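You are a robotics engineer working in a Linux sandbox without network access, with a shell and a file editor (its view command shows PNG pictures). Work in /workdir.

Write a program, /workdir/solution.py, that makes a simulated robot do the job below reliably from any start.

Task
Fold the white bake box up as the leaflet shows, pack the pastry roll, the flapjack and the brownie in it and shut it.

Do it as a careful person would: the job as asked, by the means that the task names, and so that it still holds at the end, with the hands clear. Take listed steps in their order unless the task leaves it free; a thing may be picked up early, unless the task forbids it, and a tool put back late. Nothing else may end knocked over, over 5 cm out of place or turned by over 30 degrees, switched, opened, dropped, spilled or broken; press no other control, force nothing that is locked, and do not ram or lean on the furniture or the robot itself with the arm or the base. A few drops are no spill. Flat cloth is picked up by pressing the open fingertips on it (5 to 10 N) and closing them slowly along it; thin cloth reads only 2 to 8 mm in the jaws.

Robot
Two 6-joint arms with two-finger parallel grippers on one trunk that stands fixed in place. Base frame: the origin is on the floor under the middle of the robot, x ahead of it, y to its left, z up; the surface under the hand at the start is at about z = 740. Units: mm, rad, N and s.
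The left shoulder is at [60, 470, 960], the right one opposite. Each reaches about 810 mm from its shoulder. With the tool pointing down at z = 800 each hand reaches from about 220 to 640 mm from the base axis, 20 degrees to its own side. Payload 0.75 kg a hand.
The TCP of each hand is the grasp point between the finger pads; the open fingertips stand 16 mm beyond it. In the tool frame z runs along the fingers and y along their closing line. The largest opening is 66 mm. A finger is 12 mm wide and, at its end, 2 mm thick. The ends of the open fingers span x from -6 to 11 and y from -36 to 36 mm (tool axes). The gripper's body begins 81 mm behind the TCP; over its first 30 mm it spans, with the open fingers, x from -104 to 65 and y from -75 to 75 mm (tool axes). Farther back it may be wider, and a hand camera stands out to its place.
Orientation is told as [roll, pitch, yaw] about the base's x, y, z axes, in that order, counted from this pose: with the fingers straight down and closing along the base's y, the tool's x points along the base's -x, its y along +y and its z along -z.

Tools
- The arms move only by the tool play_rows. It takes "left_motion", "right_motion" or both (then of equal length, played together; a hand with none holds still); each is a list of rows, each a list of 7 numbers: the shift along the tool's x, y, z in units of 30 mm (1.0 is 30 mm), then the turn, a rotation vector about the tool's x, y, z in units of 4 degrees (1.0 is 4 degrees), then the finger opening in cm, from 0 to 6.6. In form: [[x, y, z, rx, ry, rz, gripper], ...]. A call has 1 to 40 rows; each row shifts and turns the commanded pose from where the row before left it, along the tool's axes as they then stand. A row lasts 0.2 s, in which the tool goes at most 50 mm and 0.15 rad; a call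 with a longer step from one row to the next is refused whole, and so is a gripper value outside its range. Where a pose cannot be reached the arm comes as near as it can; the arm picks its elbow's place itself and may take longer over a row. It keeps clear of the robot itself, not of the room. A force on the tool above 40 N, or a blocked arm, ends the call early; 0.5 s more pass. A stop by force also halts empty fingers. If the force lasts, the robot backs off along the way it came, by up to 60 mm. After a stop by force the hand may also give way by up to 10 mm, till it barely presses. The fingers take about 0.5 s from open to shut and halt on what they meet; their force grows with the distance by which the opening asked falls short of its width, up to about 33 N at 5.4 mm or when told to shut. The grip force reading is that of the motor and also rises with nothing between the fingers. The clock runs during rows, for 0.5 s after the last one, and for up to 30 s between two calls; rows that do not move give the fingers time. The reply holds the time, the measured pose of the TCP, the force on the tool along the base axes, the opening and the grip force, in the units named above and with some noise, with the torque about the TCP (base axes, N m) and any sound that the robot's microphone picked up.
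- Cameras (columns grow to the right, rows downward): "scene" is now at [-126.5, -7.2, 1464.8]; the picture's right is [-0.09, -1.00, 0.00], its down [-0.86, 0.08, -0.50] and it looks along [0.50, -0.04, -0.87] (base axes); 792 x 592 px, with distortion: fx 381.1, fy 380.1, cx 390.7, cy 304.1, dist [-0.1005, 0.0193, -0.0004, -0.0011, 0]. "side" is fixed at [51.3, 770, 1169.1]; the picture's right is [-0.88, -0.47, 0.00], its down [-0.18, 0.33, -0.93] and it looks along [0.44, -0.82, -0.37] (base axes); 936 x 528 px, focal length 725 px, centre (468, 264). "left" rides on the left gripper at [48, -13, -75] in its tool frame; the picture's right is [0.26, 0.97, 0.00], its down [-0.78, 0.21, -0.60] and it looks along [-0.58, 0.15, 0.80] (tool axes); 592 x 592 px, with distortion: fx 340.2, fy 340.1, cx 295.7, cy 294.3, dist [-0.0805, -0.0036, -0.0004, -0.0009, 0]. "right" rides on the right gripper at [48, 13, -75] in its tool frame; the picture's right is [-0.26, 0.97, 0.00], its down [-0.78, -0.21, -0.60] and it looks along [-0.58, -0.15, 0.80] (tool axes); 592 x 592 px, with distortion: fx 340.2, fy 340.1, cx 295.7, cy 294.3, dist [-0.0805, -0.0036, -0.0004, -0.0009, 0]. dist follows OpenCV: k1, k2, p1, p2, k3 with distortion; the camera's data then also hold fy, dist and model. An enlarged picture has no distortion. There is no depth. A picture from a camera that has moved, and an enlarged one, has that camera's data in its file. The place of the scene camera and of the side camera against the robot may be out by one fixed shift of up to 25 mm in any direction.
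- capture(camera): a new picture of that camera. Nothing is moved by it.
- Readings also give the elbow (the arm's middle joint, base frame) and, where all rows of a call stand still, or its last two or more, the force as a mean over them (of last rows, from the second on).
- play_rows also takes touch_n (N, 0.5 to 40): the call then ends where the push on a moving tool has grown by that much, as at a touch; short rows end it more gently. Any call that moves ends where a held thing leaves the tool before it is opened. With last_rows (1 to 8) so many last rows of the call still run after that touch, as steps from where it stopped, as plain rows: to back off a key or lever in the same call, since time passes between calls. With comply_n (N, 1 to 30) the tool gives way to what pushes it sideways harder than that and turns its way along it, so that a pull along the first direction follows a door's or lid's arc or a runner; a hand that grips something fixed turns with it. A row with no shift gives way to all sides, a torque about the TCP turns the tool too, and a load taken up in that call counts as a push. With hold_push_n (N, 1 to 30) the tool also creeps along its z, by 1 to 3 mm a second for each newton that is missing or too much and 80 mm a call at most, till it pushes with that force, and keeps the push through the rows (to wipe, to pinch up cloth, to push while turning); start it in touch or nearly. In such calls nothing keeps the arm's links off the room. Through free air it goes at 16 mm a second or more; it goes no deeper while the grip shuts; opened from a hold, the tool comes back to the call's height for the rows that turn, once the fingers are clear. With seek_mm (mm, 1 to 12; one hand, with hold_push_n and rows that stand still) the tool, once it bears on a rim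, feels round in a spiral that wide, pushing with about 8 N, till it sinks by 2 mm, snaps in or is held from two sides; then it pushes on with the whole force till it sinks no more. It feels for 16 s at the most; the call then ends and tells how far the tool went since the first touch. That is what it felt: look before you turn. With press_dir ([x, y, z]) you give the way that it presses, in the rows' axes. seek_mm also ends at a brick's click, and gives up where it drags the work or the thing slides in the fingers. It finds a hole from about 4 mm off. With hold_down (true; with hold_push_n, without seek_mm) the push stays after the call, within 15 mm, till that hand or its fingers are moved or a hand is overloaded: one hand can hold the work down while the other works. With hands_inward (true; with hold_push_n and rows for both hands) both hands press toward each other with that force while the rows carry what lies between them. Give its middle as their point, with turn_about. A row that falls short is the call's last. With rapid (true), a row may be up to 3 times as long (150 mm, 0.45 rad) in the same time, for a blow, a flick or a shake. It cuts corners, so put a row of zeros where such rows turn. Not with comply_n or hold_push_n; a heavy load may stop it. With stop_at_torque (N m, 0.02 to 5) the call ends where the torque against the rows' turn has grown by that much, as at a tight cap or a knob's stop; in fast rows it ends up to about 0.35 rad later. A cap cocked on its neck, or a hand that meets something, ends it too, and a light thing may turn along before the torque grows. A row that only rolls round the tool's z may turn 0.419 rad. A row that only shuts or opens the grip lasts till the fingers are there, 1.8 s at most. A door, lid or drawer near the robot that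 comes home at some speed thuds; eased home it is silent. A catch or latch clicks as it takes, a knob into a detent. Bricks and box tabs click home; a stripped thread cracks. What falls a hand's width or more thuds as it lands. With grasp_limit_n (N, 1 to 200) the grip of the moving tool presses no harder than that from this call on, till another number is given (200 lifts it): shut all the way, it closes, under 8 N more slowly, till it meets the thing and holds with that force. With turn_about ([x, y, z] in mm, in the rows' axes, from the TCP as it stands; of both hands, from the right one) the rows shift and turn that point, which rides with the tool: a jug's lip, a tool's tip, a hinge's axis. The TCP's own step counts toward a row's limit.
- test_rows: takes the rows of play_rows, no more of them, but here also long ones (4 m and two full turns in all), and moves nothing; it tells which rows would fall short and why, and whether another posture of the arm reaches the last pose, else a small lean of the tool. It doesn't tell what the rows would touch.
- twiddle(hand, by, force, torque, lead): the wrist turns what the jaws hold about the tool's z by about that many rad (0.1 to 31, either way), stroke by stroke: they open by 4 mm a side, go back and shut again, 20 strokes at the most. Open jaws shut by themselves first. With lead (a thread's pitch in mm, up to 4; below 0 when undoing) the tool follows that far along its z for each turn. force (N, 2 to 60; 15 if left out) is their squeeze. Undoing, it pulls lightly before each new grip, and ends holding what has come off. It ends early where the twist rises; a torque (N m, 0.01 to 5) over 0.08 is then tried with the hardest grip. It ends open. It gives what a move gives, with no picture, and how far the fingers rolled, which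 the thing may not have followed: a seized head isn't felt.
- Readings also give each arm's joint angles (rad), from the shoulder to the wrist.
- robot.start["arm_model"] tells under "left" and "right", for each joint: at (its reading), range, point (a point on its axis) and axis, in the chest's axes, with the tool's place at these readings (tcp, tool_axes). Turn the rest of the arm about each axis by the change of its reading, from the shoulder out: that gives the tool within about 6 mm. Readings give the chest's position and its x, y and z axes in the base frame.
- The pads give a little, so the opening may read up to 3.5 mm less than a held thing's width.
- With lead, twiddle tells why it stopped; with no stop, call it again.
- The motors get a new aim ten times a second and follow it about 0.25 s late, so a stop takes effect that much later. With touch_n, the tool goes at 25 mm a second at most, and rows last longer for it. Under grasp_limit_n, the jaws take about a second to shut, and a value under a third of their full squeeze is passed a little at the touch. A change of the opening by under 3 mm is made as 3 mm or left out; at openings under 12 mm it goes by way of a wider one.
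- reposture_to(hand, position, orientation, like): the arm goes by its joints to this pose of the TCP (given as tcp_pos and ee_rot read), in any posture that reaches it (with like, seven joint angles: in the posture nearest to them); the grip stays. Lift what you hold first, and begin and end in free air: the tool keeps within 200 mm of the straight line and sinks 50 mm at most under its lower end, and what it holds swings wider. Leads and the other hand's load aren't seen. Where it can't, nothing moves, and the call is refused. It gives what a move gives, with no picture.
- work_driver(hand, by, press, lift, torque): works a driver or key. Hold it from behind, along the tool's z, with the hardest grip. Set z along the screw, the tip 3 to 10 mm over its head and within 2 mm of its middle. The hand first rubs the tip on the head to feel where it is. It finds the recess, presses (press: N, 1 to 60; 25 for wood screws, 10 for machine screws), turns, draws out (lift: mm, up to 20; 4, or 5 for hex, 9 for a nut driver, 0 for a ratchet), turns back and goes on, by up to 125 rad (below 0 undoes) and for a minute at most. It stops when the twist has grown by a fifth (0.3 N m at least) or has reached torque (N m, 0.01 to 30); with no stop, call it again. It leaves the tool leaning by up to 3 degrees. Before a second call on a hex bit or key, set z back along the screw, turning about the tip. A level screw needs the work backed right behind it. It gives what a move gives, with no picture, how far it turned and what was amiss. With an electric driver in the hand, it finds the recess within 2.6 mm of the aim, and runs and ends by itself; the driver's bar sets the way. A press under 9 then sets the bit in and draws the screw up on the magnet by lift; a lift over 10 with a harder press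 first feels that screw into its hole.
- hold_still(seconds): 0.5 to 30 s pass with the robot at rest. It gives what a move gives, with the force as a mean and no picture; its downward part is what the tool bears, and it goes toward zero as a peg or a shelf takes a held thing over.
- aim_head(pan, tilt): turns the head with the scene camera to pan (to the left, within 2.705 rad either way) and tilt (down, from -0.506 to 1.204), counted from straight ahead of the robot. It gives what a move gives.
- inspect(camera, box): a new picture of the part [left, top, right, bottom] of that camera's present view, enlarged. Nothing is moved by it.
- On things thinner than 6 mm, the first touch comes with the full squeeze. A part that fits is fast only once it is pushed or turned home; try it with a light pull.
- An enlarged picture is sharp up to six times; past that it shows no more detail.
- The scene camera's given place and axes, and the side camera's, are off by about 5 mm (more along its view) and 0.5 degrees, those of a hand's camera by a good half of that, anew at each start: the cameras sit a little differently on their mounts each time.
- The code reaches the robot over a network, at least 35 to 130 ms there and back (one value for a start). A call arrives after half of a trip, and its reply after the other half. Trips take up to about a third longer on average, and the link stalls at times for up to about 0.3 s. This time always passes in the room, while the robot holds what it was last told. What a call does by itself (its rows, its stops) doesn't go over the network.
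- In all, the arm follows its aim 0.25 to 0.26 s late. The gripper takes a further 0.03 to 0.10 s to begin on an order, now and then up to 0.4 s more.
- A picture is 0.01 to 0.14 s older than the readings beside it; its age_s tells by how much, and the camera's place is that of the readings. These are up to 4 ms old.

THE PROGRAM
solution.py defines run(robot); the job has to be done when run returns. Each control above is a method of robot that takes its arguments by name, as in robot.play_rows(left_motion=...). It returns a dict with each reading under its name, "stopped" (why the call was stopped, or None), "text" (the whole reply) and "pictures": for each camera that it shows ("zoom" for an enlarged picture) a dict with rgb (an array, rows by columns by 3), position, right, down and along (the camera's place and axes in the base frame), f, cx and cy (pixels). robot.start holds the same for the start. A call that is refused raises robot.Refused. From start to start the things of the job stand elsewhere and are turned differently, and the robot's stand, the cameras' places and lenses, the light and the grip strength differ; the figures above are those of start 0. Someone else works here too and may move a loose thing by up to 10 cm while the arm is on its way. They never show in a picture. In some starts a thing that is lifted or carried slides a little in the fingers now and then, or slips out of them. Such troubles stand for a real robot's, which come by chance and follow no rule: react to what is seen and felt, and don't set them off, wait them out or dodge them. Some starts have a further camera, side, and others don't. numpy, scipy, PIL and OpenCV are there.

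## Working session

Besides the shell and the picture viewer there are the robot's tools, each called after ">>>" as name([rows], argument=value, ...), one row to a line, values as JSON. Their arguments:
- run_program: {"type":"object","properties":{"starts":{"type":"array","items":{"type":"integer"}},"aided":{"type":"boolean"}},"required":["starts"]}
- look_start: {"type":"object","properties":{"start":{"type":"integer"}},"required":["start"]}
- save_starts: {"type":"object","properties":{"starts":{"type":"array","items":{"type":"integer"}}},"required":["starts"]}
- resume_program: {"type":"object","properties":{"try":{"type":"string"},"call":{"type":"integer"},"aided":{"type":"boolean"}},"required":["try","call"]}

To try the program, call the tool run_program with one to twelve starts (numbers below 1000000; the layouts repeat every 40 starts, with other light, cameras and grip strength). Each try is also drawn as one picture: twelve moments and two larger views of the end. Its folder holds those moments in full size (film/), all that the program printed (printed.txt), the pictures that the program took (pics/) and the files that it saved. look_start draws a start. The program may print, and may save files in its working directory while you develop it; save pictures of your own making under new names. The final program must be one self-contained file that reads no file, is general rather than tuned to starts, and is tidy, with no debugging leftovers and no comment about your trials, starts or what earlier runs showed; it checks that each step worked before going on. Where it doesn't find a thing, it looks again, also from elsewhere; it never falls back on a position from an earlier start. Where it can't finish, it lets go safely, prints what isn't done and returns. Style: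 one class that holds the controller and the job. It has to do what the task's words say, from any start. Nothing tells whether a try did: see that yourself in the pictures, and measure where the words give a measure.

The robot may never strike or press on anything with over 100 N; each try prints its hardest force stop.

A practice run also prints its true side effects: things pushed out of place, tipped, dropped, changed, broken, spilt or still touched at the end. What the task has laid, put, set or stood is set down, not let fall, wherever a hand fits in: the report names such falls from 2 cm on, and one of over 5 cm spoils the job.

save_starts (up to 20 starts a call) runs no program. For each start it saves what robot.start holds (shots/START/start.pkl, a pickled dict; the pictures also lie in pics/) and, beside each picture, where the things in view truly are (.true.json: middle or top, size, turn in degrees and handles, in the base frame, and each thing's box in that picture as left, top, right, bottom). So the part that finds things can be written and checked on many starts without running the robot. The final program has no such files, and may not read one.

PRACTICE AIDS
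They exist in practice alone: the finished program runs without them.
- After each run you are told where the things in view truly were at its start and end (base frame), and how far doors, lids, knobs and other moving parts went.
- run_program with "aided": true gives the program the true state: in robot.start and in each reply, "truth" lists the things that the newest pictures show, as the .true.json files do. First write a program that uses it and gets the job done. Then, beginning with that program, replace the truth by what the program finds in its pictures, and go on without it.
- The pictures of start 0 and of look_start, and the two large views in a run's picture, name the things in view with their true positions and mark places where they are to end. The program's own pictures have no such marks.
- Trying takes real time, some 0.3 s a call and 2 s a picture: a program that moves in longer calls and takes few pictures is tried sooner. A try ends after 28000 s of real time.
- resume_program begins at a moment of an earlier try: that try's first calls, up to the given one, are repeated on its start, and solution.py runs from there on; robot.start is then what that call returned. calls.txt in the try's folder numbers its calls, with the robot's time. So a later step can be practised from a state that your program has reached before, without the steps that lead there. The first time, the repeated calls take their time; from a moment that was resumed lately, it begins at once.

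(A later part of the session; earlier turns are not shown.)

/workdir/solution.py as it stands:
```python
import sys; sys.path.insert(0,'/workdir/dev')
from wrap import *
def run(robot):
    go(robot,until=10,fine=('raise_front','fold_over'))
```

```bash
cd /workdir && sed -n 1,300p src/p1.py
```

```text
"""Folds the bake box as the leaflet shows, packs the three bakes in it and shuts it.

Lengths are in mm, forces in N and the angles of hinges and hands in degrees. The box's own frame has its origin
on the table under the middle of the base, +y towards the front wall and +x towards the left side wall. Card springs
back to about 0.58 of the angle it was held at, so each crease is bent well past the angle it is to keep.
"""
import itertools
import re

import cv2
import numpy as np
from scipy.optimize import least_squares, minimize
from scipy.spatial.transform import Rotation

LEFT, RIGHT = HANDS = ('left', 'right')
SIDE = {LEFT: -1, RIGHT: 1}
SHOULDER = {LEFT: np.array([60., 470, 960]), RIGHT: np.array([60., -470, 960])}
REST = {LEFT: np.array([320., 500, 950]), RIGHT: np.array([300., -560, 950])}
UPPER, CRANK, FORE, HAND = np.hypot(300, 60), np.arctan2(60, 300), 300., 200.
Q_MIN = np.array([-3.05, -1.81, 0.04, -3.05, -1.83, -3.05])
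Q_MAX = np.array([3.05, 1.22, 3.10, 3.05, 2.19, 3.05])
STIFFNESS = np.array([200., 130, 160, 60, 100, 40])
DOWN = np.diag([-1., 1, -1])
FLANGE = np.array([[0, 0, 1.], [0, 1, 0], [-1, 0, 0]])
TIP = np.array([3.8, 0, 16.3])
HAND_CORNERS = np.array([(x, y, -97) for x, y in ((-108, 0), (61, 0), (0, 75), (0, -75))] + [(0, 0, 0), (0, 0, -216)])
EX, EY, EZ = np.eye(3)
ZERO = np.zeros(3)
TABLE, CARD, KEPT_SHARE = 740., 3., 0.58

# Places (x, y, yaw) of the box at which the arms reach what they need, clear of the tray and the leaflet.
FOR_WALLS = (390, -235, 0)
FOR_LOCKING = (368, -122, 0)
FOR_NEAR_WING = (388, -150, 0)
FOR_FAR_WING = (382, -135, -8)
FOR_FLAP = (372, -135, -8)
FOR_PACKING = (360, -135, 20)

# Views for the hands' calibration: fingertips from the middle of the blank, then spin, lean and way of the lean.
VIEWS = {
    RIGHT: [(-60, 20, 190, 0, 0, 0), (-70, 20, 130, 0, 30, -110), (-30, 0, 140, 90, 25, -150),
            (-40, 90, 120, 45, 35, 160), (-20, 60, 150, -60, 30, -150), (-60, 80, 100, 20, 20, -60)],
    LEFT: [(20, 310, 160, -130, 45, 50), (50, 210, 150, -130, 35, 100), (-110, 330, 190, -150, 45, 140),
           (-60, 270, 90, 40, 45, 100), (10, 200, 90, 30, 40, 80), (-110, 140, 130, 20, 45, 150)],
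}

# Name: length, width, height, squareness, colour (log red/green and red/blue against the card's), lane in the box.
BAKES = {
    'pastry roll': (100, 40, 28, 4, (0.24, 0.75), -40),
    'flapjack': (85, 38, 22, 14, (0.28, 0.93), 40),
    'brownie': (52, 48, 24, 14, (0.37, 0.61), 0),
}
WOOD = np.array([0.18, 0.47])


def mirrored(half):
    return half + [(-x, y) for x, y in half[::-1]]


def blank_panels():
    """Name: parent, a point of the hinge, the way from the hinge to the free end, outline; all lying flat."""
    panels = {
        'base': (None, (0, 0), (0, 1), mirrored([(91.5, 74), (91.5, -74)])),
        'front': ('base', (0, 74), (0, 1), mirrored([(92.4, 125.2), (92.4, 74)])),
        'top': ('front', (0, 125.2), (0, 1), mirrored([(88.6, 131.9), (88.6, 125.2)])),
        'inner': ('top', (0, 131.9), (0, 1), mirrored([(85.5, 180), (88.4, 131.9)])),
        'back': ('base', (0, -74), (0, -1), mirrored([(91.4, -74), (91.4, -125)])),
        'lid': ('back', (0, -125), (0, -1), mirrored([(87, -125), (87, -263.2)])),
        'flap': ('lid', (0, -263.2), (0, -1), mirrored([(82, -263.2), (70.5, -305.5)])),
    }
    for s, side in ((1, 'left'), (-1, 'right')):
        for name, parent, at, way, shape in (
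                ('side', 'base', (91.5, 0), (1, 0), [(91.5, 72), (142, 72), (142, -72), (91.5, -72)]),
                ('front ear', side + ' side', (118, 70.7), (0, 1),
                 [(94.6, 70.7), (94.6, 129.5), (130.5, 129.5), (140, 110.5), (140, 70.7)]),
                ('back ear', side + ' side', (118, -70.7), (0, -1),
                 [(140, -70.7), (140, -110.5), (130.5, -129.5), (94.6, -129.5), (94.6, -70.7)]),
                ('wing', 'lid', (86.8, -210), (1, 0),
                 [(86.8, -132), (97, -134), (110, -146), (122, -163), (129.5, -179), (129.5, -239.5), (86.8, -255)])):
            panels[f'{side} {name}'] = (parent, (s * at[0], at[1]), (s * way[0], way[1]),
                                        [(s * x, y) for x, y in shape][::s])
    return panels


PANELS = blank_panels()
HINGES = list(PANELS)[1:]
SIDES = ('right side', 'left side')
INDEX = {name: i for i, name in enumerate(PANELS)}


# ---------------------------------------------------------------- geometry and kinematics

def sin(degrees):
    return np.sin(np.radians(degrees))


def cos(degrees):
    return np.cos(np.radians(degrees))


def bearing(v):
    return np.degrees(np.arctan2(v[1], v[0]))


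def wrap(degrees, period=360):
    return (degrees + period / 2) % period - period / 2


def rx(degrees):
    c, s = cos(degrees), sin(degrees)
    return np.array([[1, 0, 0], [0, c, -s], [0, s, c]])


def ry(degrees):
    c, s = cos(degrees), sin(degrees)
    return np.array([[c, 0, s], [0, 1, 0], [-s, 0, c]])


def rz(degrees):
    c, s = cos(degrees), sin(degrees)
    return np.array([[c, -s, 0], [s, c, 0], [0, 0, 1]])


def rotvec(m):
    return Rotation.from_matrix(m).as_rotvec()


def rotmat(v):
    return Rotation.from_rotvec(v).as_matrix()


def unit(v):
    v = np.asarray(v, float)
    return v / (np.linalg.norm(v, axis=-1, keepdims=True) + 1e-12)


def tilted(spin, lean=0, way=0):
    """Tool axes: fingers down and turned by spin, then the wrist leant over towards the bearing 'way'."""
    return rz(way) @ ry(lean) @ rz(spin - way) @ DOWN


def chain(hand, q):
    """The TCP, the tool's axes, and a point and the axis of each joint."""
    s, base, a = SIDE[hand], SHOULDER[hand], np.degrees(q)
    heading = rz(s * a[0])
    elbow = base + heading @ ry(a[1] + np.degrees(CRANK))[:, 2] * UPPER
    fore = heading @ ry(a[1] + a[2] - 90)
    wrist = elbow + fore[:, 0] * FORE
    rolled = fore @ rx(s * a[3])
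    bent = rolled @ ry(a[4])
    tool = bent @ rx(s * a[5]) @ FLANGE
    points = np.array([base, base, elbow, wrist, wrist, wrist])
    axes = np.array([s * EZ, heading[:, 1], heading[:, 1], s * fore[:, 0], rolled[:, 1], s * bent[:, 0]])
    return wrist + tool[:, 2] * HAND, tool, points, axes


def fk(hand, q):
    return chain(hand, q)[:2]


def ik(hand, p, tool, near=None):
    s = SIDE[hand]
    w = p - tool[:, 2] * HAND - SHOULDER[hand]
    heading, r, d = np.arctan2(w[1], w[0]), np.hypot(w[0], w[1]), np.linalg.norm(w)
    if not 60 < d < UPPER + FORE - 0.3:
        return None
    a = np.arctan2(r, w[2]) - np.arccos((UPPER ** 2 + d * d - FORE ** 2) / (2 * UPPER * d))
    f = np.arctan2(UPPER * np.cos(a) - w[2], r - UPPER * np.sin(a))
    m = (rz(np.degrees(heading)) @ ry(np.degrees(f))).T @ tool @ FLANGE.T
    q = np.array([s * heading, a - CRANK, f - a + CRANK + np.pi / 2, s * np.arctan2(m[1, 0], -m[2, 0]),
                  np.arccos(np.clip(m[0, 0], -1, 1)), s * np.arctan2(m[0, 1], m[0, 2])])
    flipped = q * [1, 1, 1, 1, -1, 1] + [0, 0, 0, np.pi, 0, np.pi]
    if near is None:
        return q if abs(q[3]) < 2.4 else wrap(flipped, 2 * np.pi)
    return min((near + wrap(x - near, 2 * np.pi) for x in (q, flipped)), key=lambda x: np.abs(x - near).sum())


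def gravity(hand, q):
    _, tool, points, axes = chain(hand, q)
    base, elbow, wrist = points[0], points[2], points[3]
    torque = np.zeros(6)
    for mass, centre, last in ((0.8, base + 0.6 * (elbow - base), 2), (0.9, elbow + 0.6 * (wrist - elbow), 3),
                               (0.65, wrist + tool @ [-10, 0, 85], 6)):
        arm = (centre - points[:last]) / 1000
        torque[:last] += 9.81 * mass * (axes[:last, 1] * arm[:, 0] - axes[:last, 0] * arm[:, 1])
    return torque


def frames(state):
    """For a state (x, y, yaw, hinge angles): rotation and shift of each panel's middle plane from the flat blank."""
    spins, shifts = [rz(state[2])], [np.array([state[0], state[1], TABLE + CARD / 2])]
    for name, angle in zip(HINGES, state[3:]):
        parent, at, way, _ = PANELS[name]
        at, k = np.array([*at, 0.]), INDEX[parent]
        fold = rx(angle * way[1]) if way[1] else ry(-angle * way[0])
        spins.append(spins[k] @ fold)
        shifts.append(shifts[k] + spins[k] @ (at - fold @ at))
    return np.array(spins), np.array(shifts)


def panel_corners(state):
    return [np.c_[shape, np.zeros(len(shape))] @ spin.T + shift
            for spin, shift, (*_, shape) in zip(*frames(state), PANELS.values())]


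def first_hit(spins, shifts, eye, points, skip=-1):
    """For rays from the eye through the points: how far along (1 at the point) they first meet a panel, and which."""
    hits = np.full((len(PANELS), len(points)), np.inf)
    for k, (*_, shape) in enumerate(PANELS.values()):
        start, rays = (eye - shifts[k]) @ spins[k], (points - eye) @ spins[k]
        t = -start[2] / (rays[:, 2] + 1e-9)
        hit, inside = start[:2] + t[:, None] * rays[:, :2], (t > 0) & (skip != k)
        for a, b in zip(np.array(shape, float), np.roll(shape, -1, 0)):
            inside &= (hit - a) @ unit([a[1] - b[1], b[0] - a[0]]) < 1
        hits[k, inside] = t[inside]
    return hits.min(0), np.where(np.isinf(hits.min(0)), -1, hits.argmin(0))


def edge_table(step=5):
    """Points along the panels' edges: place, tangent, panel, whether cut rather than creased, whether of a slot."""
    rows = []
    loops = [(name, shape) for name, (*_, shape) in PANELS.items()]
    loops += [('base', [(x - 18, 65.5), (x + 18, 65.5), (x + 18, 70.2), (x - 18, 70.2)]) for x in (-50, 50)]
    for number, (name, shape) in enumerate(loops):
        slot = number >= len(PANELS)
        creases = [] if slot else [p for n, p in PANELS.items() if name in (n, p[0]) and p[0]]
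        for a, b in zip(np.array(shape, float), np.roll(shape, -1, 0)):
            length = np.linalg.norm(b - a)
            for u in np.linspace(3, length - 3, int(length / step)) / length if length > 10 else ():
                p = a + u * (b - a)
                cut = all(abs((p - at) @ np.array(way)) > 1.5 for _, at, way, _ in creases)
                if name == 'inner' and p[1] > 179 and 30 < abs(p[0]) < 70:
                    p = p + [0, 3] if 36 < abs(p[0]) < 64 else None
                if p is not None:
                    rows.append([*p, 0, *((b - a) / length), 0, INDEX[name], cut, slot])
    rows = np.array(rows)
    return rows[:, :3], rows[:, 3:6], rows[:, 6].astype(int), rows[:, 7] > 0, rows[:, 8] > 0


EDGE_AT, EDGE_ALONG, EDGE_PANEL, EDGE_CUT, EDGE_SLOT = edge_table()
FLAT = np.zeros(3 + len(HINGES))
ON_OUTLINE = first_hit(*frames(FLAT), 1e5 * EZ, EDGE_AT + 8 * np.cross(EZ, EDGE_ALONG) + TABLE * EZ)[1] < 0


# ---------------------------------------------------------------- vision

def project(pic, points, eye, axes):
    d = (points - eye) @ axes
    z = np.maximum(d[..., 2], 1.)
    x, y = d[..., 0] / z, d[..., 1] / z
    if 'dist' in pic:
        k1, k2, p1, p2, k3 = pic['dist']
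        r = np.minimum(x * x + y * y, 2.5)
        s = 1 + k1 * r + k2 * r * r + k3 * r ** 3
        x, y = x * s + 2 * p1 * x * y + p2 * (r + 2 * x * x), y * s + p1 * (r + 2 * y * y) + 2 * p2 * x * y
    return np.stack([pic['cx'] + pic['f'] * x, pic['cy'] + pic.get('fy', pic['f']) * y], -1)


def in_view(pic, cam, points):
    uv, sight = project(pic, points, *cam), unit(points - cam[0])
    return (uv > 5).all(-1) & (uv < np.array(pic['rgb'].shape[1::-1]) - 6).all(-1) & (sight @ cam[1][:, 2] > 0.55)


def told_pose(pic):
    return np.array(pic['position'], float), np.stack([pic['right'], pic['down'], pic['along']], 1).astype(float)


def mount(hand, error=np.zeros(6)):
    """Place and axes of a hand's camera in the tool's frame."""
    s = SIDE[hand]
    axes = np.array([[-0.2568 * s, -0.7752, -0.5772], [0.9665, -0.206 * s, -0.1534 * s], [0, -0.5973, 0.802]])
    return np.array([47.85, 12.3 * s, -74.6]) + error[:3], rotmat(error[3:]) @ rotmat(rotvec(axes))


def prepare(pic):
    """Adds to a picture how white each pixel is, and where no dark body (an arm, a finger) hides the view."""
    rgb = pic['smooth'] = cv2.GaussianBlur(pic['rgb'].astype(np.float32), (0, 0), 0.7)
    level = np.percentile(rgb[..., 2], 98)
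    dark = cv2.morphologyEx((rgb[..., 0] < 0.36 * level).astype(np.uint8), cv2.MORPH_OPEN, np.ones((9, 9)))
    pic['white'] = (rgb[..., 2] - 0.6 * rgb[..., 0]) / level
    pic['clear'] = 1 - cv2.dilate(dark, np.ones((9, 9))).astype(np.float32)
    return pic


def sample(image, uv):
    grid = uv.astype(np.float32).reshape(-1, *uv.shape[-2:])
    found = cv2.remap(image, grid[..., 0], grid[..., 1], cv2.INTER_LINEAR, borderMode=cv2.BORDER_REPLICATE)
    return found.reshape(uv.shape[:-1] + image.shape[2:])


def tints(rgb):
    return np.log((rgb[..., :1] + 3) / (rgb[..., 1:] + 3))


def image_normals(pic, cam, points, tangents, outward):
    uv = project(pic, points, *cam)
    normal = unit((project(pic, points + 0.1 * tangents, *cam) - uv)[:, ::-1] * [1, -1])
    normal *= np.where(((project(pic, points + 0.1 * outward, *cam) - uv) * normal).sum(1) < 0, -1, 1)[:, None]
    return uv, normal
```

```bash
cd /workdir && cat dev/wrap.py go.sh lg build.sh
```

```text
"""Development wrapper: logs estimates against the truth, saves marks to resume from."""
import sys, pickle, time, traceback, os
sys.path.insert(0,'/workdir/dev')
from final import *
import final
np.set_printoptions(precision=0,suppress=True,linewidth=200)
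TRUE={'front':'front wall','top':'wall top','inner':'inner wall','back':'back wall','lid':'lid','flap':'lid flap','left wing':'left lid wing','right wing':'right lid wing'}
ABBR={n:''.join(w[0] for w in n.split()).upper() if ' ' in n else n[:2] for n in HINGES}
def fmt(v): return ','.join(f'{x:.0f}' for x in v)
class Lab(BakeBoxJob):
    first=0; until=99; cheat=0
    def __init__(self,robot):
        super().__init__(robot); self.calls=0; self.known={}; self.shown={}; self.step=0; self.file=open('log.txt','w'); self.looks=[]; self.depth=[]; self.pending=[]
    def note(self,s): print(f'[{self.calls}] {s}',file=self.file,flush=True)
    def call(self,name,**a):
        self.calls+=1
        try: r=super().call(name,**a)
        except self.robot.Refused as e: self.note(f'REFUSED {name} {str(e)[:200]}'); raise
        if 'truth' in r: self.known={t['name']:t for t in r['truth']}
        for l in r.get('text','').split('\n'):
            if re.search('heard|short|reach',l): self.note('  <> '+l[:200])
        h='left' if 'left_motion' in a or a.get('hand')=='left' else 'right'
        if name in('play_rows','reposture_to'):
            with open('trace.txt','a') as f: print(self.calls,name[:4],h[0],len(a.get(h+'_motion',())),'q',np.round(self.read_joints(h),3).tolist(),'sent-q',np.round((self.sent[h]-self.read_joints(h))*1000).astype(int).tolist(),'F',fmt(self.last[h+'_contact_force']),'T',self.last[h+'_wrist_torque'],file=f)
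        if r.get('stopped'): self.note('  STOP '+str(r['stopped'])[:200])
        return r
    def tang(self,n):
        t=self.known.get('white bake box '+TRUE.get(n,n)); return np.nan if t is None else t['now']
    def true_box(self):
        T={t['name']:t for t in self.last.get('truth',[])}
        if 'white bake box' not in T: return None
        b=T['white bake box']; A=[(0,0)]; B=[b['centre'][:2]]
        for k,v in {'right side':(-91.5,0),'left side':(91.5,0),'front wall':(0,74),'back wall':(0,-74)}.items():
            if 'white bake box '+k in T: A.append(v); B.append(T['white bake box '+k]['pivot'][:2])
        A=np.array(A,float);B=np.array(B,float); a=A-A.mean(0); bb=B-B.mean(0)
        yaw=np.degrees(np.arctan2((a[:,0]*bb[:,1]-a[:,1]*bb[:,0]).sum(),(a*bb).sum())) if len(A)>1 else b['yaw']-180
        return np.array([*(B.mean(0)-rz(yaw)[:2,:2]@A.mean(0)),yaw+wrap(b['yaw']-yaw,180)/2])
    def say(self,tag,*hands,every=False):
        s=tag+':'; b=self.true_box()
        if b is not None:
            d=self.box-b; s+=f" box {fmt(b)} err {d[0]:.0f},{d[1]:.0f},{wrap(d[2]):.1f}"+(f" TILT{self.known['white bake box']['tilt']}" if self.known['white bake box']['tilt'] else '')
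        else: s+=f' est {fmt(self.box)}'
        for n in HINGES:
            t,e,k=self.tang(n),self.angle[n],(n if hands else n+'*')
            if np.isnan(t):
                if not hands and abs(e-self.shown.get(k,0))>1.5: s+=f' {ABBR[n]}({e:.0f})'; self.shown[k]=e
            elif abs(t-self.shown.get(k,0))>1.5 or (not hands and abs(t-e)>4) or (every and abs(t)>1):
                s+=f" {ABBR[n]}{t:.0f}"+(f"({e:.0f})" if not hands and abs(t-e)>1.5 else ''); self.shown[n]=self.shown[k]=t
        for h in hands:
            s+=f" | {h[0]} {fmt(self.local(self.aim(h)))} lag {fmt(self.lag(h)@rz(self.box[2]))} w{self.opening(h):.0f} g{self.last[h+'_finger_force']:.0f}"
        self.note(s)
    def play(self,hand,steps,**o):
        try: super().play(hand,steps,**o)
        finally:
            f=sys._getframe(1); names=[]
            while f and len(names)<4: names.append(f.f_code.co_name); f=f.f_back
            if 'settle' not in names: self.say('    ~'+'<'.join([n for n in names if n not in('move','inner','play','logged','act','<lambda>','insist','lock_front')][:2]),hand)
    fine=()
    def move(self,hand,*points,**o):
        if len(points)>2 and sys._getframe(1).f_code.co_name in self.fine:
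            for p in points: super().move(hand,p,**o)
        else: super().move(hand,*points,**o)
    def view(self,camera,*a):
        v=super().view(camera,*a)
        self.pending.append(({k:x for k,x in v[0].items() if k not in('white','clear','smooth','rgb')},v[1],cv2.imencode('.png',v[0]['rgb'])[1])); self.pending=self.pending[-3:]
        return v
    def fit(self,views,state,slack):
        r=super().fit(views,state,slack); self.shares=getattr(self,'shares',[])+[r[2]]; return r
    def look(self,*hinges,hand=None):
        self.pending=[]; self.shares=[]; before=self.state(); doubt=dict(self.doubt)
        ok=super().look(*hinges,hand=hand)
        self.say(f"  look{'' if ok else ' FAILED'} {' '.join(ABBR[h] for h in hinges)} {(hand or '')[:1]} {'/'.join(f'{s:.2f}'[1:] if s<.995 else '1' for s in self.shares)}")
        b=self.true_box()
        pickle.dump(dict(views=self.pending,before=before,doubt=doubt,hinges=hinges,hand=hand,after=self.state(),ok=ok,true=np.r_[self.box if b is None else b,[self.tang(n) for n in HINGES]]),open(f'look{self.calls}.pkl','wb'))
        if self.cheat and b is not None:
            wrong=[n for n in HINGES if abs(self.tang(n)-self.angle[n])>self.cheat]
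            for n in wrong: self.expect(n,self.tang(n),2.)
            e=self.box-b-getattr(self,'gauge',np.array([-8,2.5,-0.2])); e[2]=wrap(e[2])
            if not ok or np.abs(e*[1,1,2]).max()>self.cheat: self.box=self.box-e; wrong.append('base')
            if wrong: self.note('  CHEAT '+' '.join(ABBR.get(n,n) for n in wrong))
            return True
        return ok
    def colour_view(self,camera,*zoom):
        v=super().colour_view(camera,*zoom)
        pickle.dump(dict(view=self.pending[-1],tints=self.tints[camera],truth={n:self.known.get(n) for n in BAKES},state=self.state(),bakes=self.bakes),open(f'colour{self.calls}.pkl','wb'))
        return v
    def find_bakes(self,wanted):
        try: super().find_bakes(wanted)
        finally:
            s='  bakes'
            for n,p in self.bakes.items():
                s+=f' {n[:2]} {fmt(self.local(placed(ZERO,p))[:2])},{wrap(p[2]-self.box[2]-90,180):.0f}'; t=self.known.get(n)
                if t: s+=f" (err {fmt(p[:2]-t['centre'][:2])},{wrap(p[2]-t['yaw'],90 if n=='brownie' else 180):.0f}"+(f" tilt {t['tilt']}" if t['tilt']>3 else '')+')'
            self.note(s)
    def adjust(self,matches,fingers):
        super().adjust(matches,fingers)
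        self.note('  calib '+' '.join(f"{m['pic']['camera'][0]}{len(m['points'])}" for m in matches)+' fingers '+str([len(f['points']) for f in fingers.values()]))
        for h in fingers: self.note(f"   {h} off {np.round(np.degrees(self.offset[h]),1).tolist()} cam {np.round(self.cam_error[h][:3],1).tolist()}")
        if self.true_box() is not None: self.gauge=self.box-self.true_box(); self.gauge[2]=wrap(self.gauge[2])
        self.say(f"   scene {fmt(self.cam_error['scene'][:3])}")
    def mark(self):
        d={k:v for k,v in self.__dict__.items() if k not in('robot','file','troubles','pending','first','until','cheat','fine')}
        d['last']={k:v for k,v in self.last.items() if k!='pictures'}
        d['scene']=self.scene and {k:v for k,v in self.scene.items() if k not in('white','clear','smooth','tints','unhidden')}
        if d['scene']: d['scene']['rgb']=np.zeros(self.scene['rgb'].shape[:2]+(0,),np.uint8)
        pickle.dump(d,open(f'mark{self.calls}.pkl','wb'))
    def restore(self,run,call):
        import glob
        self.__dict__.update(pickle.load(open(glob.glob(f'/workdir/runs/{run}*/mark{call}.pkl')[0],'rb'))); self.first=self.step
        if self.__dict__.pop('fresh',0):
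            self.last=self.robot.start
            for h in HANDS: self.resync(h)
    def insist(self,done,act,tries=4):
        def logged():
            self.mark(); self.note(f'* try ({getattr(act,"__qualname__","").replace("BakeBoxJob.","").split(".")[0]})')
            try: act()
            except self.troubles as e: self.note(f'TROUBLE {e}'); raise
        return super().insist(done,logged,tries)
    def steps(self):
        def logged(k,name,f):
            def g():
                self.step=k; self.mark(); self.note(f"=== {k} {name} t={self.last['time']:.0f}"); f(); self.say('= end',every=True); self.step=k+1; self.mark()
            return name,g
        return [logged(k,*s) for k,s in enumerate(super().steps()) if self.first<=k<=self.until]
def go(robot,resume=None,until=99,cls=Lab,cheat=0,fine=()):
    j=cls(robot)
    if resume: j.restore(*resume)
    j.until=until; j.cheat=cheat; j.fine=fine
    final.print=lambda s:None if s.startswith('done') else print(f'[{j.calls}]',s)
    try: j.work()
    except Exception: traceback.print_exc(file=sys.stdout)
    print('ended at step',j.step,'call',j.calls,'time',j.last['time'])
#!/bin/sh
# go.sh [args of go]: dev solution
cd /workdir; ./build.sh >/dev/null || exit 1
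printf "import sys; sys.path.insert(0,'/workdir/dev')\nfrom wrap import *\ndef run(robot):\n    go(robot$1)\n" > solution.py
#!/bin/sh
# lg RUN [from] [to] [v]: log lines between calls; v also shows moves
f=$(ls -d /workdir/runs/$1 /workdir/runs/$1_* 2>/dev/null | tail -1)/log.txt
awk -v a=${2:-0} -v b=${3:-99999} -v v=${4:-q} '{n=substr($1,2)+0; if(n>=a&&n<=b&&(v=="v"||index($0,"    ~")==0)) print}' $f | sed 's/   */ /g' | if [ "$4" = v ]; then sed 's/ box [-0-9,]* err [-0-9,.]*//'; else cat; fi
#!/bin/sh
cd /workdir; cat src/p1.py src/p2.py src/p3.py > dev/final.py; python -c "import sys; sys.path.insert(0,'dev'); import final" && wc -l dev/final.py
```

```bash
cd /workdir && ./lg 067_start34 | tail -22; tail -5 runs/067_start34/trace.txt; cat runs/067_start34/printed.txt | tail; ./lg 065_start17 | grep -E "= end|===" | cut -c1-220
```

```text
[83] STOP stopped in row 5 (right hand): the held thing left the tool; the commanded pose is now the measured one
[93] look RS r .95/.95/.95: box 435,-209,12 err -4,4,-0.1 RS40
[93] * try (crease)
[105] look RS r 1/1/1: box 436,-205,12 err -4,4,0.2 RS82
[105] * try (crease)
[120] look RS r 1/1/1: box 454,-198,12 err -4,4,-0.2
[120] * try (crease)
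[136] look RS r 1/1/1: box 471,-192,11 err -4,4,-0.2
[136] * try (crease)
[149] look RS r .97/.97/.97: box 489,-187,9 err -4,4,-0.2
[149] * try (crease)
[165] look RS r .96/.96/.96: box 501,-184,7 err -4,4,0.1
[165] * try (crease)
[181] look RS r .93/.93/.93: box 509,-181,7 err -4,4,-0.3
[181] * try (crease)
[197] look RS r .92/.92/.92: box 517,-178,7 err -4,4,-0.1
[197] * try (crease)
[213] look RS r .93/.93/.93: box 524,-175,7 err -4,4,-0.1
[213] * try (crease)
[230] look RS r .89/.88/.88: box 533,-173,7 err -4,5,-0.1
[230] * try (crease)
[238] TROUBLE the right hand cannot reach [ 461. -176. 749.]
240 play l 2 q [-0.114, -0.272, 2.133, 0.002, 1.234, -0.114] sent-q [1, -9, -9, 0, -2, 1] F -7,-0,-6 T [-0.02, -0.17, -0.09]
241 repo r 0 q [0.571, 1.214, 0.603, 0.158, 1.802, -1.183] sent-q [-10, 6, 0, -10, -18, -9] F -3,-3,13 T [0.15, -0.35, -0.06]
242 repo l 0 q [-0.113, -0.271, 2.131, 0.0, 1.234, -0.113] sent-q [0, -10, -8, 2, -2, 0] F 0,0,4 T [-0.02, -0.02, 0.02]
243 play l 2 q [-0.112, -0.272, 2.127, -0.003, 1.236, -0.11] sent-q [-1, -9, -9, 4, -1, -3] F -6,-1,-6 T [0.05, -0.28, -0.02]
244 repo r 0 q [0.571, 1.213, 0.604, 0.158, 1.801, -1.183] sent-q [0, 2, -2, -3, -2, 0] F 11,6,10 T [-0.05, -0.05, 0.0]
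[238] trying again, as the right hand cannot reach [ 461. -176.  749.]
[241] stopped, as the right hand cannot reach [ 456. -176.  750.]; not done: fold up the nearer side, turn the box square, measure both arms, fold up the other side, fold in the right ears, fold in the left ears, raise the front wall, lock the front wall
[244] the hands could not be drawn back: the right hand cannot reach [ 455. -176.  750.]
ended at step 3 call 244 time 549.2
[0] === 0 find the flat box t=0
[11] = end: box 505,-278,13 err -14,-6,0.2
[11] === 1 measure the right arm t=29
[39] = end: box 505,-278,13 err -12,0,0.0
[39] === 2 draw the box near t=95
[51] = end: box 426,-242,14 err -12,0,0.3
[51] === 3 fold up the nearer side t=128
[112] = end: box 445,-237,13 err -12,-1,0.4 RS82 RFE-1 RBE-1
[112] === 4 turn the box square t=234
[125] = end: box 398,-233,1 err -12,-0,-0.1 RS82 RFE-1 RBE-1
[125] === 5 measure both arms t=257
[196] = end: box 398,-233,1 err -11,-3,-0.8 RS82 RFE-1 RBE-1
[196] === 6 fold up the other side t=432
[276] = end: box 402,-229,0 err -11,-3,-0.7 LS84 LFE-1 LBE-1 RS82
[276] === 7 fold in the right ears t=593
[310] = end: box 401,-229,0 err -11,-3,-0.8 LS84 RS83 RFE90 RBE91
[310] === 8 fold in the left ears t=704
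[348] = end: box 405,-227,1 err -11,-3,-0.4 LS84 LFE90 LBE91 RS82 RFE90 RBE90
[348] === 9 raise the front wall t=816
[414] = end: box 408,-236,2 err -11,-4,-0.6 fr48 to30 in1 LS84 LFE89 LBE91 RS82 RFE90 RBE90
[414] === 10 lock the front wall t=967
[485] = end: box 383,-118,0 err -10,-3,-0.6 fr89 to90 in90 LS89 LFE90 LBE91 RS89 RFE90 RBE90
[485] === 11 fold the right wing t=1144
[559] = end: box 427,-140,2 err -10,-5,-0.7 fr89 to90 in90 LS89 LFE90 LBE91 RS89 RFE90 RBE90 RW92
[559] === 12 fold the left wing t=1302
[631] = end: box 385,-123,-9 err -10,-3,-0.8 fr89 to89 in90 LS89 LFE90 LBE91 LW95 RS89 RFE90 RBE90 RW92
[631] === 13 fold the flap t=1456
[721] = end: box 388,-122,-7 err -10,-2,-0.4 fr89 to89 in90 fl57 LS89 LFE90 LBE90 LW94 RS89 RFE90 RBE90 RW92
[721] === 14 raise the back wall t=1627
[761] = end: box 370,-130,20 err -10,-4,-0.4 fr89 to89 in90 ba31 fl57 LS89 LFE90 LBE90 LW91 RS89 RFE90 RBE90 RW92
[761] === 15 pack the pastry roll t=1761
[786] = end: box 370,-130,20 err -10,-4,-0.4 fr89 to89 in90 ba31 fl57 LS89 LFE90 LBE90 LW91 RS89 RFE90 RBE90 RW92
[786] === 16 pack the flapjack t=1829
[813] = end: box 370,-130,20 err -10,-4,-0.4 fr89 to89 in90 ba31 fl57 LS89 LFE90 LBE90 LW91 RS89 RFE90 RBE90 RW92
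[813] === 17 pack the brownie t=1899
[848] = end: box 370,-130,20 err -10,-4,-0.4 fr89 to89 in90 ba31 fl57 LS89 LFE90 LBE90 LW91 RS89 RFE90 RBE90 RW92
[848] === 18 shut the lid t=1992
[916] = end: box 369,-127,21 err -11,-4,-0.8 fr89 to88(90) in91 ba88 li94 fl86(88) LS90 LFE90 LBE90 LW91 RS90 RFE90 RBE90 RW91
```

```bash
cd /workdir && sed -n 300,573p src/p1.py
```

```text
def peak(score, steps):
    rows = np.arange(len(score))
    k = np.clip(score.argmax(1), 1, score.shape[1] - 2)
    a, b, c = score[rows, k - 1], score[rows, k], score[rows, k + 1]
    shift = np.clip(0.5 * (a - c) / np.minimum(a - 2 * b + c, -1e-6), -0.5, 0.5)
    return steps[k] + shift * (steps[1] - steps[0]), b


def placed(points, box):
    return np.asarray(points, float) @ rz(box[2]).T + [box[0], box[1], TABLE]


def match_outline(pic, cam, state):
    """Edge points of the panels lying flat that agree with one camera pose near the given one, or None."""
    flat = ON_OUTLINE & (frames(state)[0][EDGE_PANEL, 2, 2] > cos(3))
    points, along = EDGE_AT[flat] + CARD * EZ, EDGE_ALONG[flat] @ rz(state[2]).T
    places = placed(points, state)
    for reach in (40, 25, 12, 6, 3):
        uv, normal = image_normals(pic, cam, places, along, np.cross(EZ, along))
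        steps = np.arange(-reach - 6, reach + 6.01, 0.5)
        rgb = sample(pic['smooth'], uv[:, None] + normal[:, None] * steps[:, None])
        blue, tint = rgb[..., 2], (rgb[..., 0] - rgb[..., 2]) / (rgb[..., 0] + rgb[..., 2] + 10)
        shift, strength = peak((blue[:, 10:-14] - blue[:, 14:-10]) * (tint[:, 24:] - tint[:, 6:-18] > 0.1),
                               steps[12:-12])
        found, good = uv + normal * shift[:, None], (strength > 8) & in_view(pic, cam, places)
        if good.sum() < 25:
            return None
        centre = places[good].mean(0)

        def moved(x):
            spin = rotmat(x[3:] / 200)
            return centre + spin @ (cam[0] - centre) + x[:3], spin @ cam[1]

        fit = least_squares(lambda x: np.r_[((project(pic, places, *moved(x)) - found) * normal).sum(1) * good,
                                            x * 0.01 * reach], np.zeros(6), loss='cauchy', f_scale=reach / 6)
        cam = moved(fit.x)
    agree = good & (np.abs(fit.fun[:-6]) < 0.8)
    if agree.sum() < max(40, 0.7 * good.sum()):
        return None
    card, wood = (np.median(tints(sample(pic['smooth'], (found + normal * d)[agree])), 0) for d in (-7, 14))
    return dict(pic=pic, points=points[agree], found=found[agree], normal=normal[agree], tints=(card, wood))


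def match_fingers(hand, pics):
    """Edge points of the open fingers in the pictures of their hand's camera."""
    rows = []
    for s in (1, -1):
        y = s * pics[0]['opening'] / 2
        for a, b, outward, count in (([-1.07, y, 16.36], [8.61, y, 16.36], EZ, 6),
                                     ([-1.07, y, 16.36], [-15.07, y + s * 3.76, -23.64], -EX, 12),
                                     ([8.61, y + s * 2.66, 16.36], [13.81, y + s * 12.88, -8.64], [0, s, 0.4], 10)):
            along = unit(np.subtract(b, a))
            rows += [(p, along, outward) for p in np.linspace(a + 1.5 * along, b - 1.5 * along, count)]
    points, tangents, outward = np.array(rows, float).transpose(1, 0, 2)
    grey = np.max([p['smooth'].mean(2) for p in pics], 0)
    grey = np.minimum(grey, 2 * np.percentile(grey, 10) + 60)
    pic, (eye, axes), error = pics[0], mount(hand), np.zeros(3)
    for reach in (30, 18, 8, 4, 3):
        uv, normal = image_normals(pic, (eye + error, axes), points, tangents, outward)
        steps = np.arange(-reach - 1, reach + 1.01, 0.25)
        line = sample(grey, uv[:, None] + normal[:, None] * steps[:, None])
        shift, strength = peak(line[:, 8:] - line[:, :-8], steps[4:-4])
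        found, good = uv + normal * shift[:, None], strength > 12
        fit = least_squares(lambda x: np.r_[((project(pic, points, eye + x, axes) - found) * normal).sum(1) * good,
                                            x * 0.03 * reach], error, loss='cauchy', f_scale=reach / 6)
        error = fit.x
    good &= np.abs(fit.fun[:-3]) < 1.2
    return dict(pic=pic, points=points[good], found=found[good], normal=normal[good])


def edge_points(spins, shifts, which, face):
    k = EDGE_PANEL[which]
    return np.einsum('nij,nj->ni', spins[k], EDGE_AT[which] + face[:, None] * EZ * CARD / 2) + shifts[k]


def visible_edges(pic, cam, spins, shifts):
    """Edge points at which white card is seen to end: numbers, faces, pixels and picture normals out of the white.

    An outer face is brightest when turned up, grey when upright and brown, like the table, when turned down.
    """
    every, k = np.arange(len(EDGE_AT)), EDGE_PANEL
    faces = np.sign(((cam[0] - shifts) * spins[:, :, 2]).sum(1))
    up = faces * spins[:, 2, 2]
    white, bright = up > np.where(faces > 0, -0.3, -0.08), np.r_[up > np.where(faces > 0, -0.3, 0.4), False]
    face, normal = faces[k], spins[k, :, 2]
    points = edge_points(spins, shifts, every, face)
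    along = np.einsum('nij,nj->ni', spins[k], EDGE_ALONG)
    outward, back = np.cross(normal, along), -face[:, None] * normal * CARD
    uv, across = image_normals(pic, cam, points, along, outward)
    rim = ((project(pic, points + back, *cam) - uv) * across).sum(1)
    breadth = ((uv - project(pic, points - 8 * outward, *cam)) * across).sum(1)
    beside = points + 3.5 * outward + back * np.where(rim > 0, 1, 0.5)[:, None]
    (depth, behind), distance = first_hit(spins, shifts, cam[0], beside, k), np.linalg.norm(points - cam[0], axis=1)
    outline = (~bright[k] | (breadth < 2)) & EDGE_CUT & bright[behind] & (np.abs(rim) + breadth > 2)
    outline &= (depth - 1) * distance > 12
    ends = (EDGE_CUT & (rim > 1.2) & (outward[:, 2] > -0.5)) | ((behind < 0) & (bright[k] | (outward[:, 2] > 0.5)))
    good = outline | (white[k] & (breadth > 2) & (ends | EDGE_SLOT | ((k == INDEX['lid']) & (up[k] > 0.9) & (face < 0))))
    good &= (1 - first_hit(spins, shifts, cam[0], points - 3 * outward, k)[0]) * distance < 1
    good &= in_view(pic, cam, points)
    face, across = np.where(outline & (rim > 0), -face, face), np.where(outline[:, None], -across, across)
    return every[good], face[good], project(pic, edge_points(spins, shifts, every, face), *cam)[good], across[good]


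def edge_profile(pic, uv, across, reach):
    """How much like the end of a white face the picture looks at each half pixel along the normals."""
    if not len(uv):
        return np.zeros((0, int(4 * reach) + 1))
    line = uv[:, None] + across[:, None] * np.arange(-reach - 1.5, reach + 1.51, 0.5)[:, None]
    white = sample(pic['white'], line)
    return (white[:, :-6] - white[:, 6:]) * sample(pic['clear'], line)[:, 3:-3] / 0.3


def edge_marks(view, state, panels=PANELS):
    """For each edge point of these panels that should show in a view, how clearly it does (0 to 1)."""
    which, _, uv, across = visible_edges(*view, *frames(state))
    keep = np.isin(EDGE_PANEL[which], [INDEX[name] for name in panels])
    if keep.any():
        keep &= sample(view[0]['clear'], uv) > 0.5
    return np.clip(edge_profile(view[0], uv[keep], across[keep], 2.5).max(1) / 0.5, 0, 1)


def fit_box(views, state, spread):
    """Fits a state of the box, known to within the spread, to views (picture, camera pose)."""
    free = np.flatnonzero(spread > 0)
    slack = [[1.5, 1.5, 1, 0.004, 0.004, 0.004 * (len(views) > 1)]] + [[0, 0, 1, 0.006, 0.006, 0]] * (len(views) - 1)
    scale = np.r_[spread[free], np.ravel(slack)]
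    y, cover = np.zeros(len(scale)), np.eye(len(scale))

    def unpack(y):
        now, cams = state.copy(), []
        now[free] += (y * scale)[:len(free)]
        for (_, (eye, axes)), nudge in zip(views, (y * scale)[len(free):].reshape(-1, 6)):
            spot, spin = eye + axes[:, 2] * (TABLE - eye[2]) / min(axes[2, 2], -0.5), rotmat(nudge[3:])
            cams.append((spot + spin @ (eye - spot) + nudge[:3], spin @ axes))
        return now, frames(now), cams

    def offsets(y, seen):
        _, panels, cams = unpack(y)
        return np.concatenate([((project(pic, edge_points(*panels, which, face), *cam) - uv) * across).sum(1)
                               for (pic, _), cam, (which, face, uv, across) in zip(views, cams, seen)])

    for _ in range(7):
        _, panels, cams = unpack(y)
        seen = [visible_edges(pic, cam, *panels) for (pic, _), cam in zip(views, cams)]
        if sum(len(s[0]) for s in seen) < 10:
            break
        slope = np.stack([offsets(y + 1e-3 * e, seen) for e in np.eye(len(y))], 1) / 1e-3
        doubt = np.sqrt(np.einsum('ni,ij,nj->n', slope, cover, slope) + 1.5)
        reach = int(min(2.5 * doubt.max(), 70)) + 2
        steps = np.arange(-reach, reach + 0.01, 0.5)
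        score = np.vstack([edge_profile(pic, uv, across, reach) for (pic, _), (*_, uv, across) in zip(views, seen)])
        crest = (score >= np.roll(score, 1, 1)) & (score >= np.roll(score, -1, 1))
        best = (np.clip(score, 0, 0.6) * crest * np.exp(-0.25 * (steps / doubt[:, None]) ** 2)).argmax(1)
        found, strength = peak(np.where(np.abs(np.arange(len(steps)) - best[:, None]) < 2, score, -1), steps)
        trust = np.clip(strength / 0.3 - 0.5, 0, 1) * (np.abs(found) < 2.5 * doubt + 1)
        move = np.zeros(len(y))
        for width in (1, 0.5, 0.25, 0.25):
            noise = np.hypot(width * doubt, 0.8)
            weight = trust / (1 + ((found - slope @ move) / noise) ** 2) ** 2 / (noise ** 2 * 6)
            known = slope.T @ (slope * weight[:, None]) + np.eye(len(y))
            move = np.linalg.solve(known, slope.T @ (weight * found) - y)
        y, cover = y + move, np.linalg.inv(known) + cover * 0.3
    now, _, cams = unpack(y)
    return now, [(pic, cam) for (pic, _), cam in zip(views, cams)]


def table_grid(cell, z):
    xs, ys = np.arange(100, 850, cell), np.arange(-800, 600, cell)
    return np.stack([*np.meshgrid(xs, ys, indexing='ij'), np.full((len(xs), len(ys)), z)], -1)


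def stamp(polygons, cell, half):
    """A picture, on the table's grid, of polygons given about its middle."""
    image = np.zeros((2 * half + 1, 2 * half + 1), np.uint8)
    for polygon in polygons:
        cv2.fillPoly(image, [np.round((polygon[:, 1::-1] / cell + half) * 8).astype(np.int32)], 1, shift=3)
    return image


def search_box(view, state, yaws, cell=4.):
    """Coarse search for the box's outline against the table: likely places (x, y, yaw), best first."""
    pic, (eye, _) = view
    grid, half, found = table_grid(cell, TABLE), int(360 / cell), []
    uv = project(pic, grid, *view[1])
    known, tint = in_view(*view, grid) & (sample(pic['clear'], uv) > 0.5), tints(sample(pic['smooth'], uv))[..., 1]
    near = known & (np.abs(grid[..., 0] - 420) < 200) & (np.abs(grid[..., 1] + 200) < 450)
    if near.sum() < 500:
        return []
    card, wood = np.percentile(tint[near], [8, 70])
    evidence = np.clip((card + wood - 2 * tint) / (wood - card + 1e-6) * 2, -1, 1) * known
    evidence = np.pad(evidence.astype(np.float32), half)
    for yaw in yaws:
        rays = [corners - eye for corners in panel_corners(np.r_[state[:2], yaw, state[3:]])]
        shape = stamp([(eye + r * (TABLE - eye[2]) / r[:, 2:])[:, :2] - state[:2] for r in rays], cell, half)
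        ring = np.ones((9, 9))
        pattern = 2.3 * shape - cv2.dilate(shape, ring) - cv2.erode(shape, ring)
        match = cv2.matchTemplate(evidence, pattern.astype(np.float32), cv2.TM_CCORR)
        best = np.unravel_index(match.argmax(), match.shape)
        found.append((match[best], (*grid[best][:2], yaw)))
    return [place for _, place in sorted(found, reverse=True)]


def bake_shape(name):
    *size, power = BAKES[name][:4]
    ways = np.array([(cos(b) * cos(a), cos(b) * sin(a), sin(b))
                     for a in range(0, 360, 15) for b in (-60, -35, -15, 0, 15, 35, 60)])
    return (ways / (np.abs(ways) ** power).sum(1, keepdims=True) ** (1 / power) + EZ) * size / 2 + 3.5 * EZ


def likeness(pic, name, uv):
    """From 1 where a picture has this bake's colour to -1 where it has another; 0 where an arm is in the way."""
    tint = sample(pic['tints'], uv)
    own, wood = (np.linalg.norm((tint - colour) * [3, 1], axis=-1) for colour in (BAKES[name][4], WOOD))
    return np.clip((np.minimum(wood, 0.36) - own) / 0.1, -1, 1) * sample(pic['unhidden'], uv)


def fit_bake(view, name, start, spread):
    """Fits a bake's outline to the patch of its colour: its place (x, y, yaw), a mark of up to 3 and its tint."""
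    (pic, cam), shape = view, bake_shape(name)
    scale = pic['f'] / np.linalg.norm(placed(15 * EZ, start) - cam[0])

    def outline(place):
        hull = cv2.convexHull(project(pic, placed(shape, place), *cam).astype(np.float32))[:, 0]
        hull = np.vstack([hull, hull[:1]])
        run = np.r_[0, np.cumsum(np.linalg.norm(np.diff(hull, axis=0), axis=1))]
        rim = np.stack([np.interp(np.linspace(0, run[-1], 72, endpoint=False), run, c) for c in hull.T], 1)
        outward = unit(np.roll(rim, -1, 0) - np.roll(rim, 1, 0))[:, ::-1] * [scale, -scale]
        inside = [rim.mean(0) + share * (rim - rim.mean(0)) for share in (0.25, 0.55)]
        return np.array(inside + [rim + d * outward for d in (-4, -1.5, 1.5, 4)])

    def mark(place):
        lines = outline(place)
        seen = (lines > 0).all(-1) & (lines < pic['rgb'].shape[1::-1]).all(-1)
        return (likeness(pic, name, lines) * seen).mean(1) @ [0.5, 0.5, 0.5, 0.5, -0.5, -0.5]

    spread = np.array([spread, spread, 1.5 * spread])
    fit = minimize(lambda x: 0.02 * x @ x - mark(start + x * spread), np.zeros(3), method='Nelder-Mead',
                   options=dict(initial_simplex=np.vstack([ZERO, np.eye(3)]) - 0.25, xatol=0.03, fatol=0.003))
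    place = start + fit.x * spread
    return place, mark(place), np.median(sample(pic['tints'], outline(place)[:2]).reshape(-1, 2), 0)


def search_bakes(view, cell=3.):
    """The places (x, y, yaw) of the bakes that show in a view, by name."""
    pic, cam = view
    grid, half, options = table_grid(cell, TABLE + 17), int(75 / cell), []
    for name, (length, width, _, _, colour, _) in BAKES.items():
        alike = np.pad(likeness(pic, name, project(pic, grid, *cam)) * in_view(*view, grid), half).astype(np.float32)
        corners = np.array([(1, 1, 0), (1, -1, 0), (-1, -1, 0), (-1, 1, 0)]) * [length + 4, width + 4, 0] / 2
        yaws, matches = np.arange(0, 180, 10), []
        for yaw in yaws:
            shape = stamp([corners @ rz(yaw).T], cell, half)
            pattern = 1.6 * shape - 0.6 * cv2.dilate(shape, np.ones((7, 7)))
            matches.append(cv2.matchTemplate(alike, pattern.astype(np.float32), cv2.TM_CCORR))
        best, fits = np.max(matches, 0), [(None, 0.)]
        for _ in range(4):
            at = np.unravel_index(best.argmax(), best.shape)
            best[np.linalg.norm(grid - grid[at], axis=-1) < 35] = -np.inf
            place, mark, tint = fit_bake(view, name, np.r_[grid[at][:2], yaws[np.argmax([m[at] for m in matches])]], 8)
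            if mark > 1.3:
                fits.append((place, mark - min(np.linalg.norm((tint - colour) * [6, 2]), 1.5) - 0.7))
        options.append(fits)

    def merit(choice):
        spots = [place[:2] for place, _ in choice if place is not None]
        apart = all(np.linalg.norm(a - b) > 30 for a, b in itertools.combinations(spots, 2))
        return sum(mark for _, mark in choice) if apart else -1

    choice = max(itertools.product(*options), key=merit)
    return {name: place for name, (place, _) in zip(BAKES, choice) if place is not None}
```

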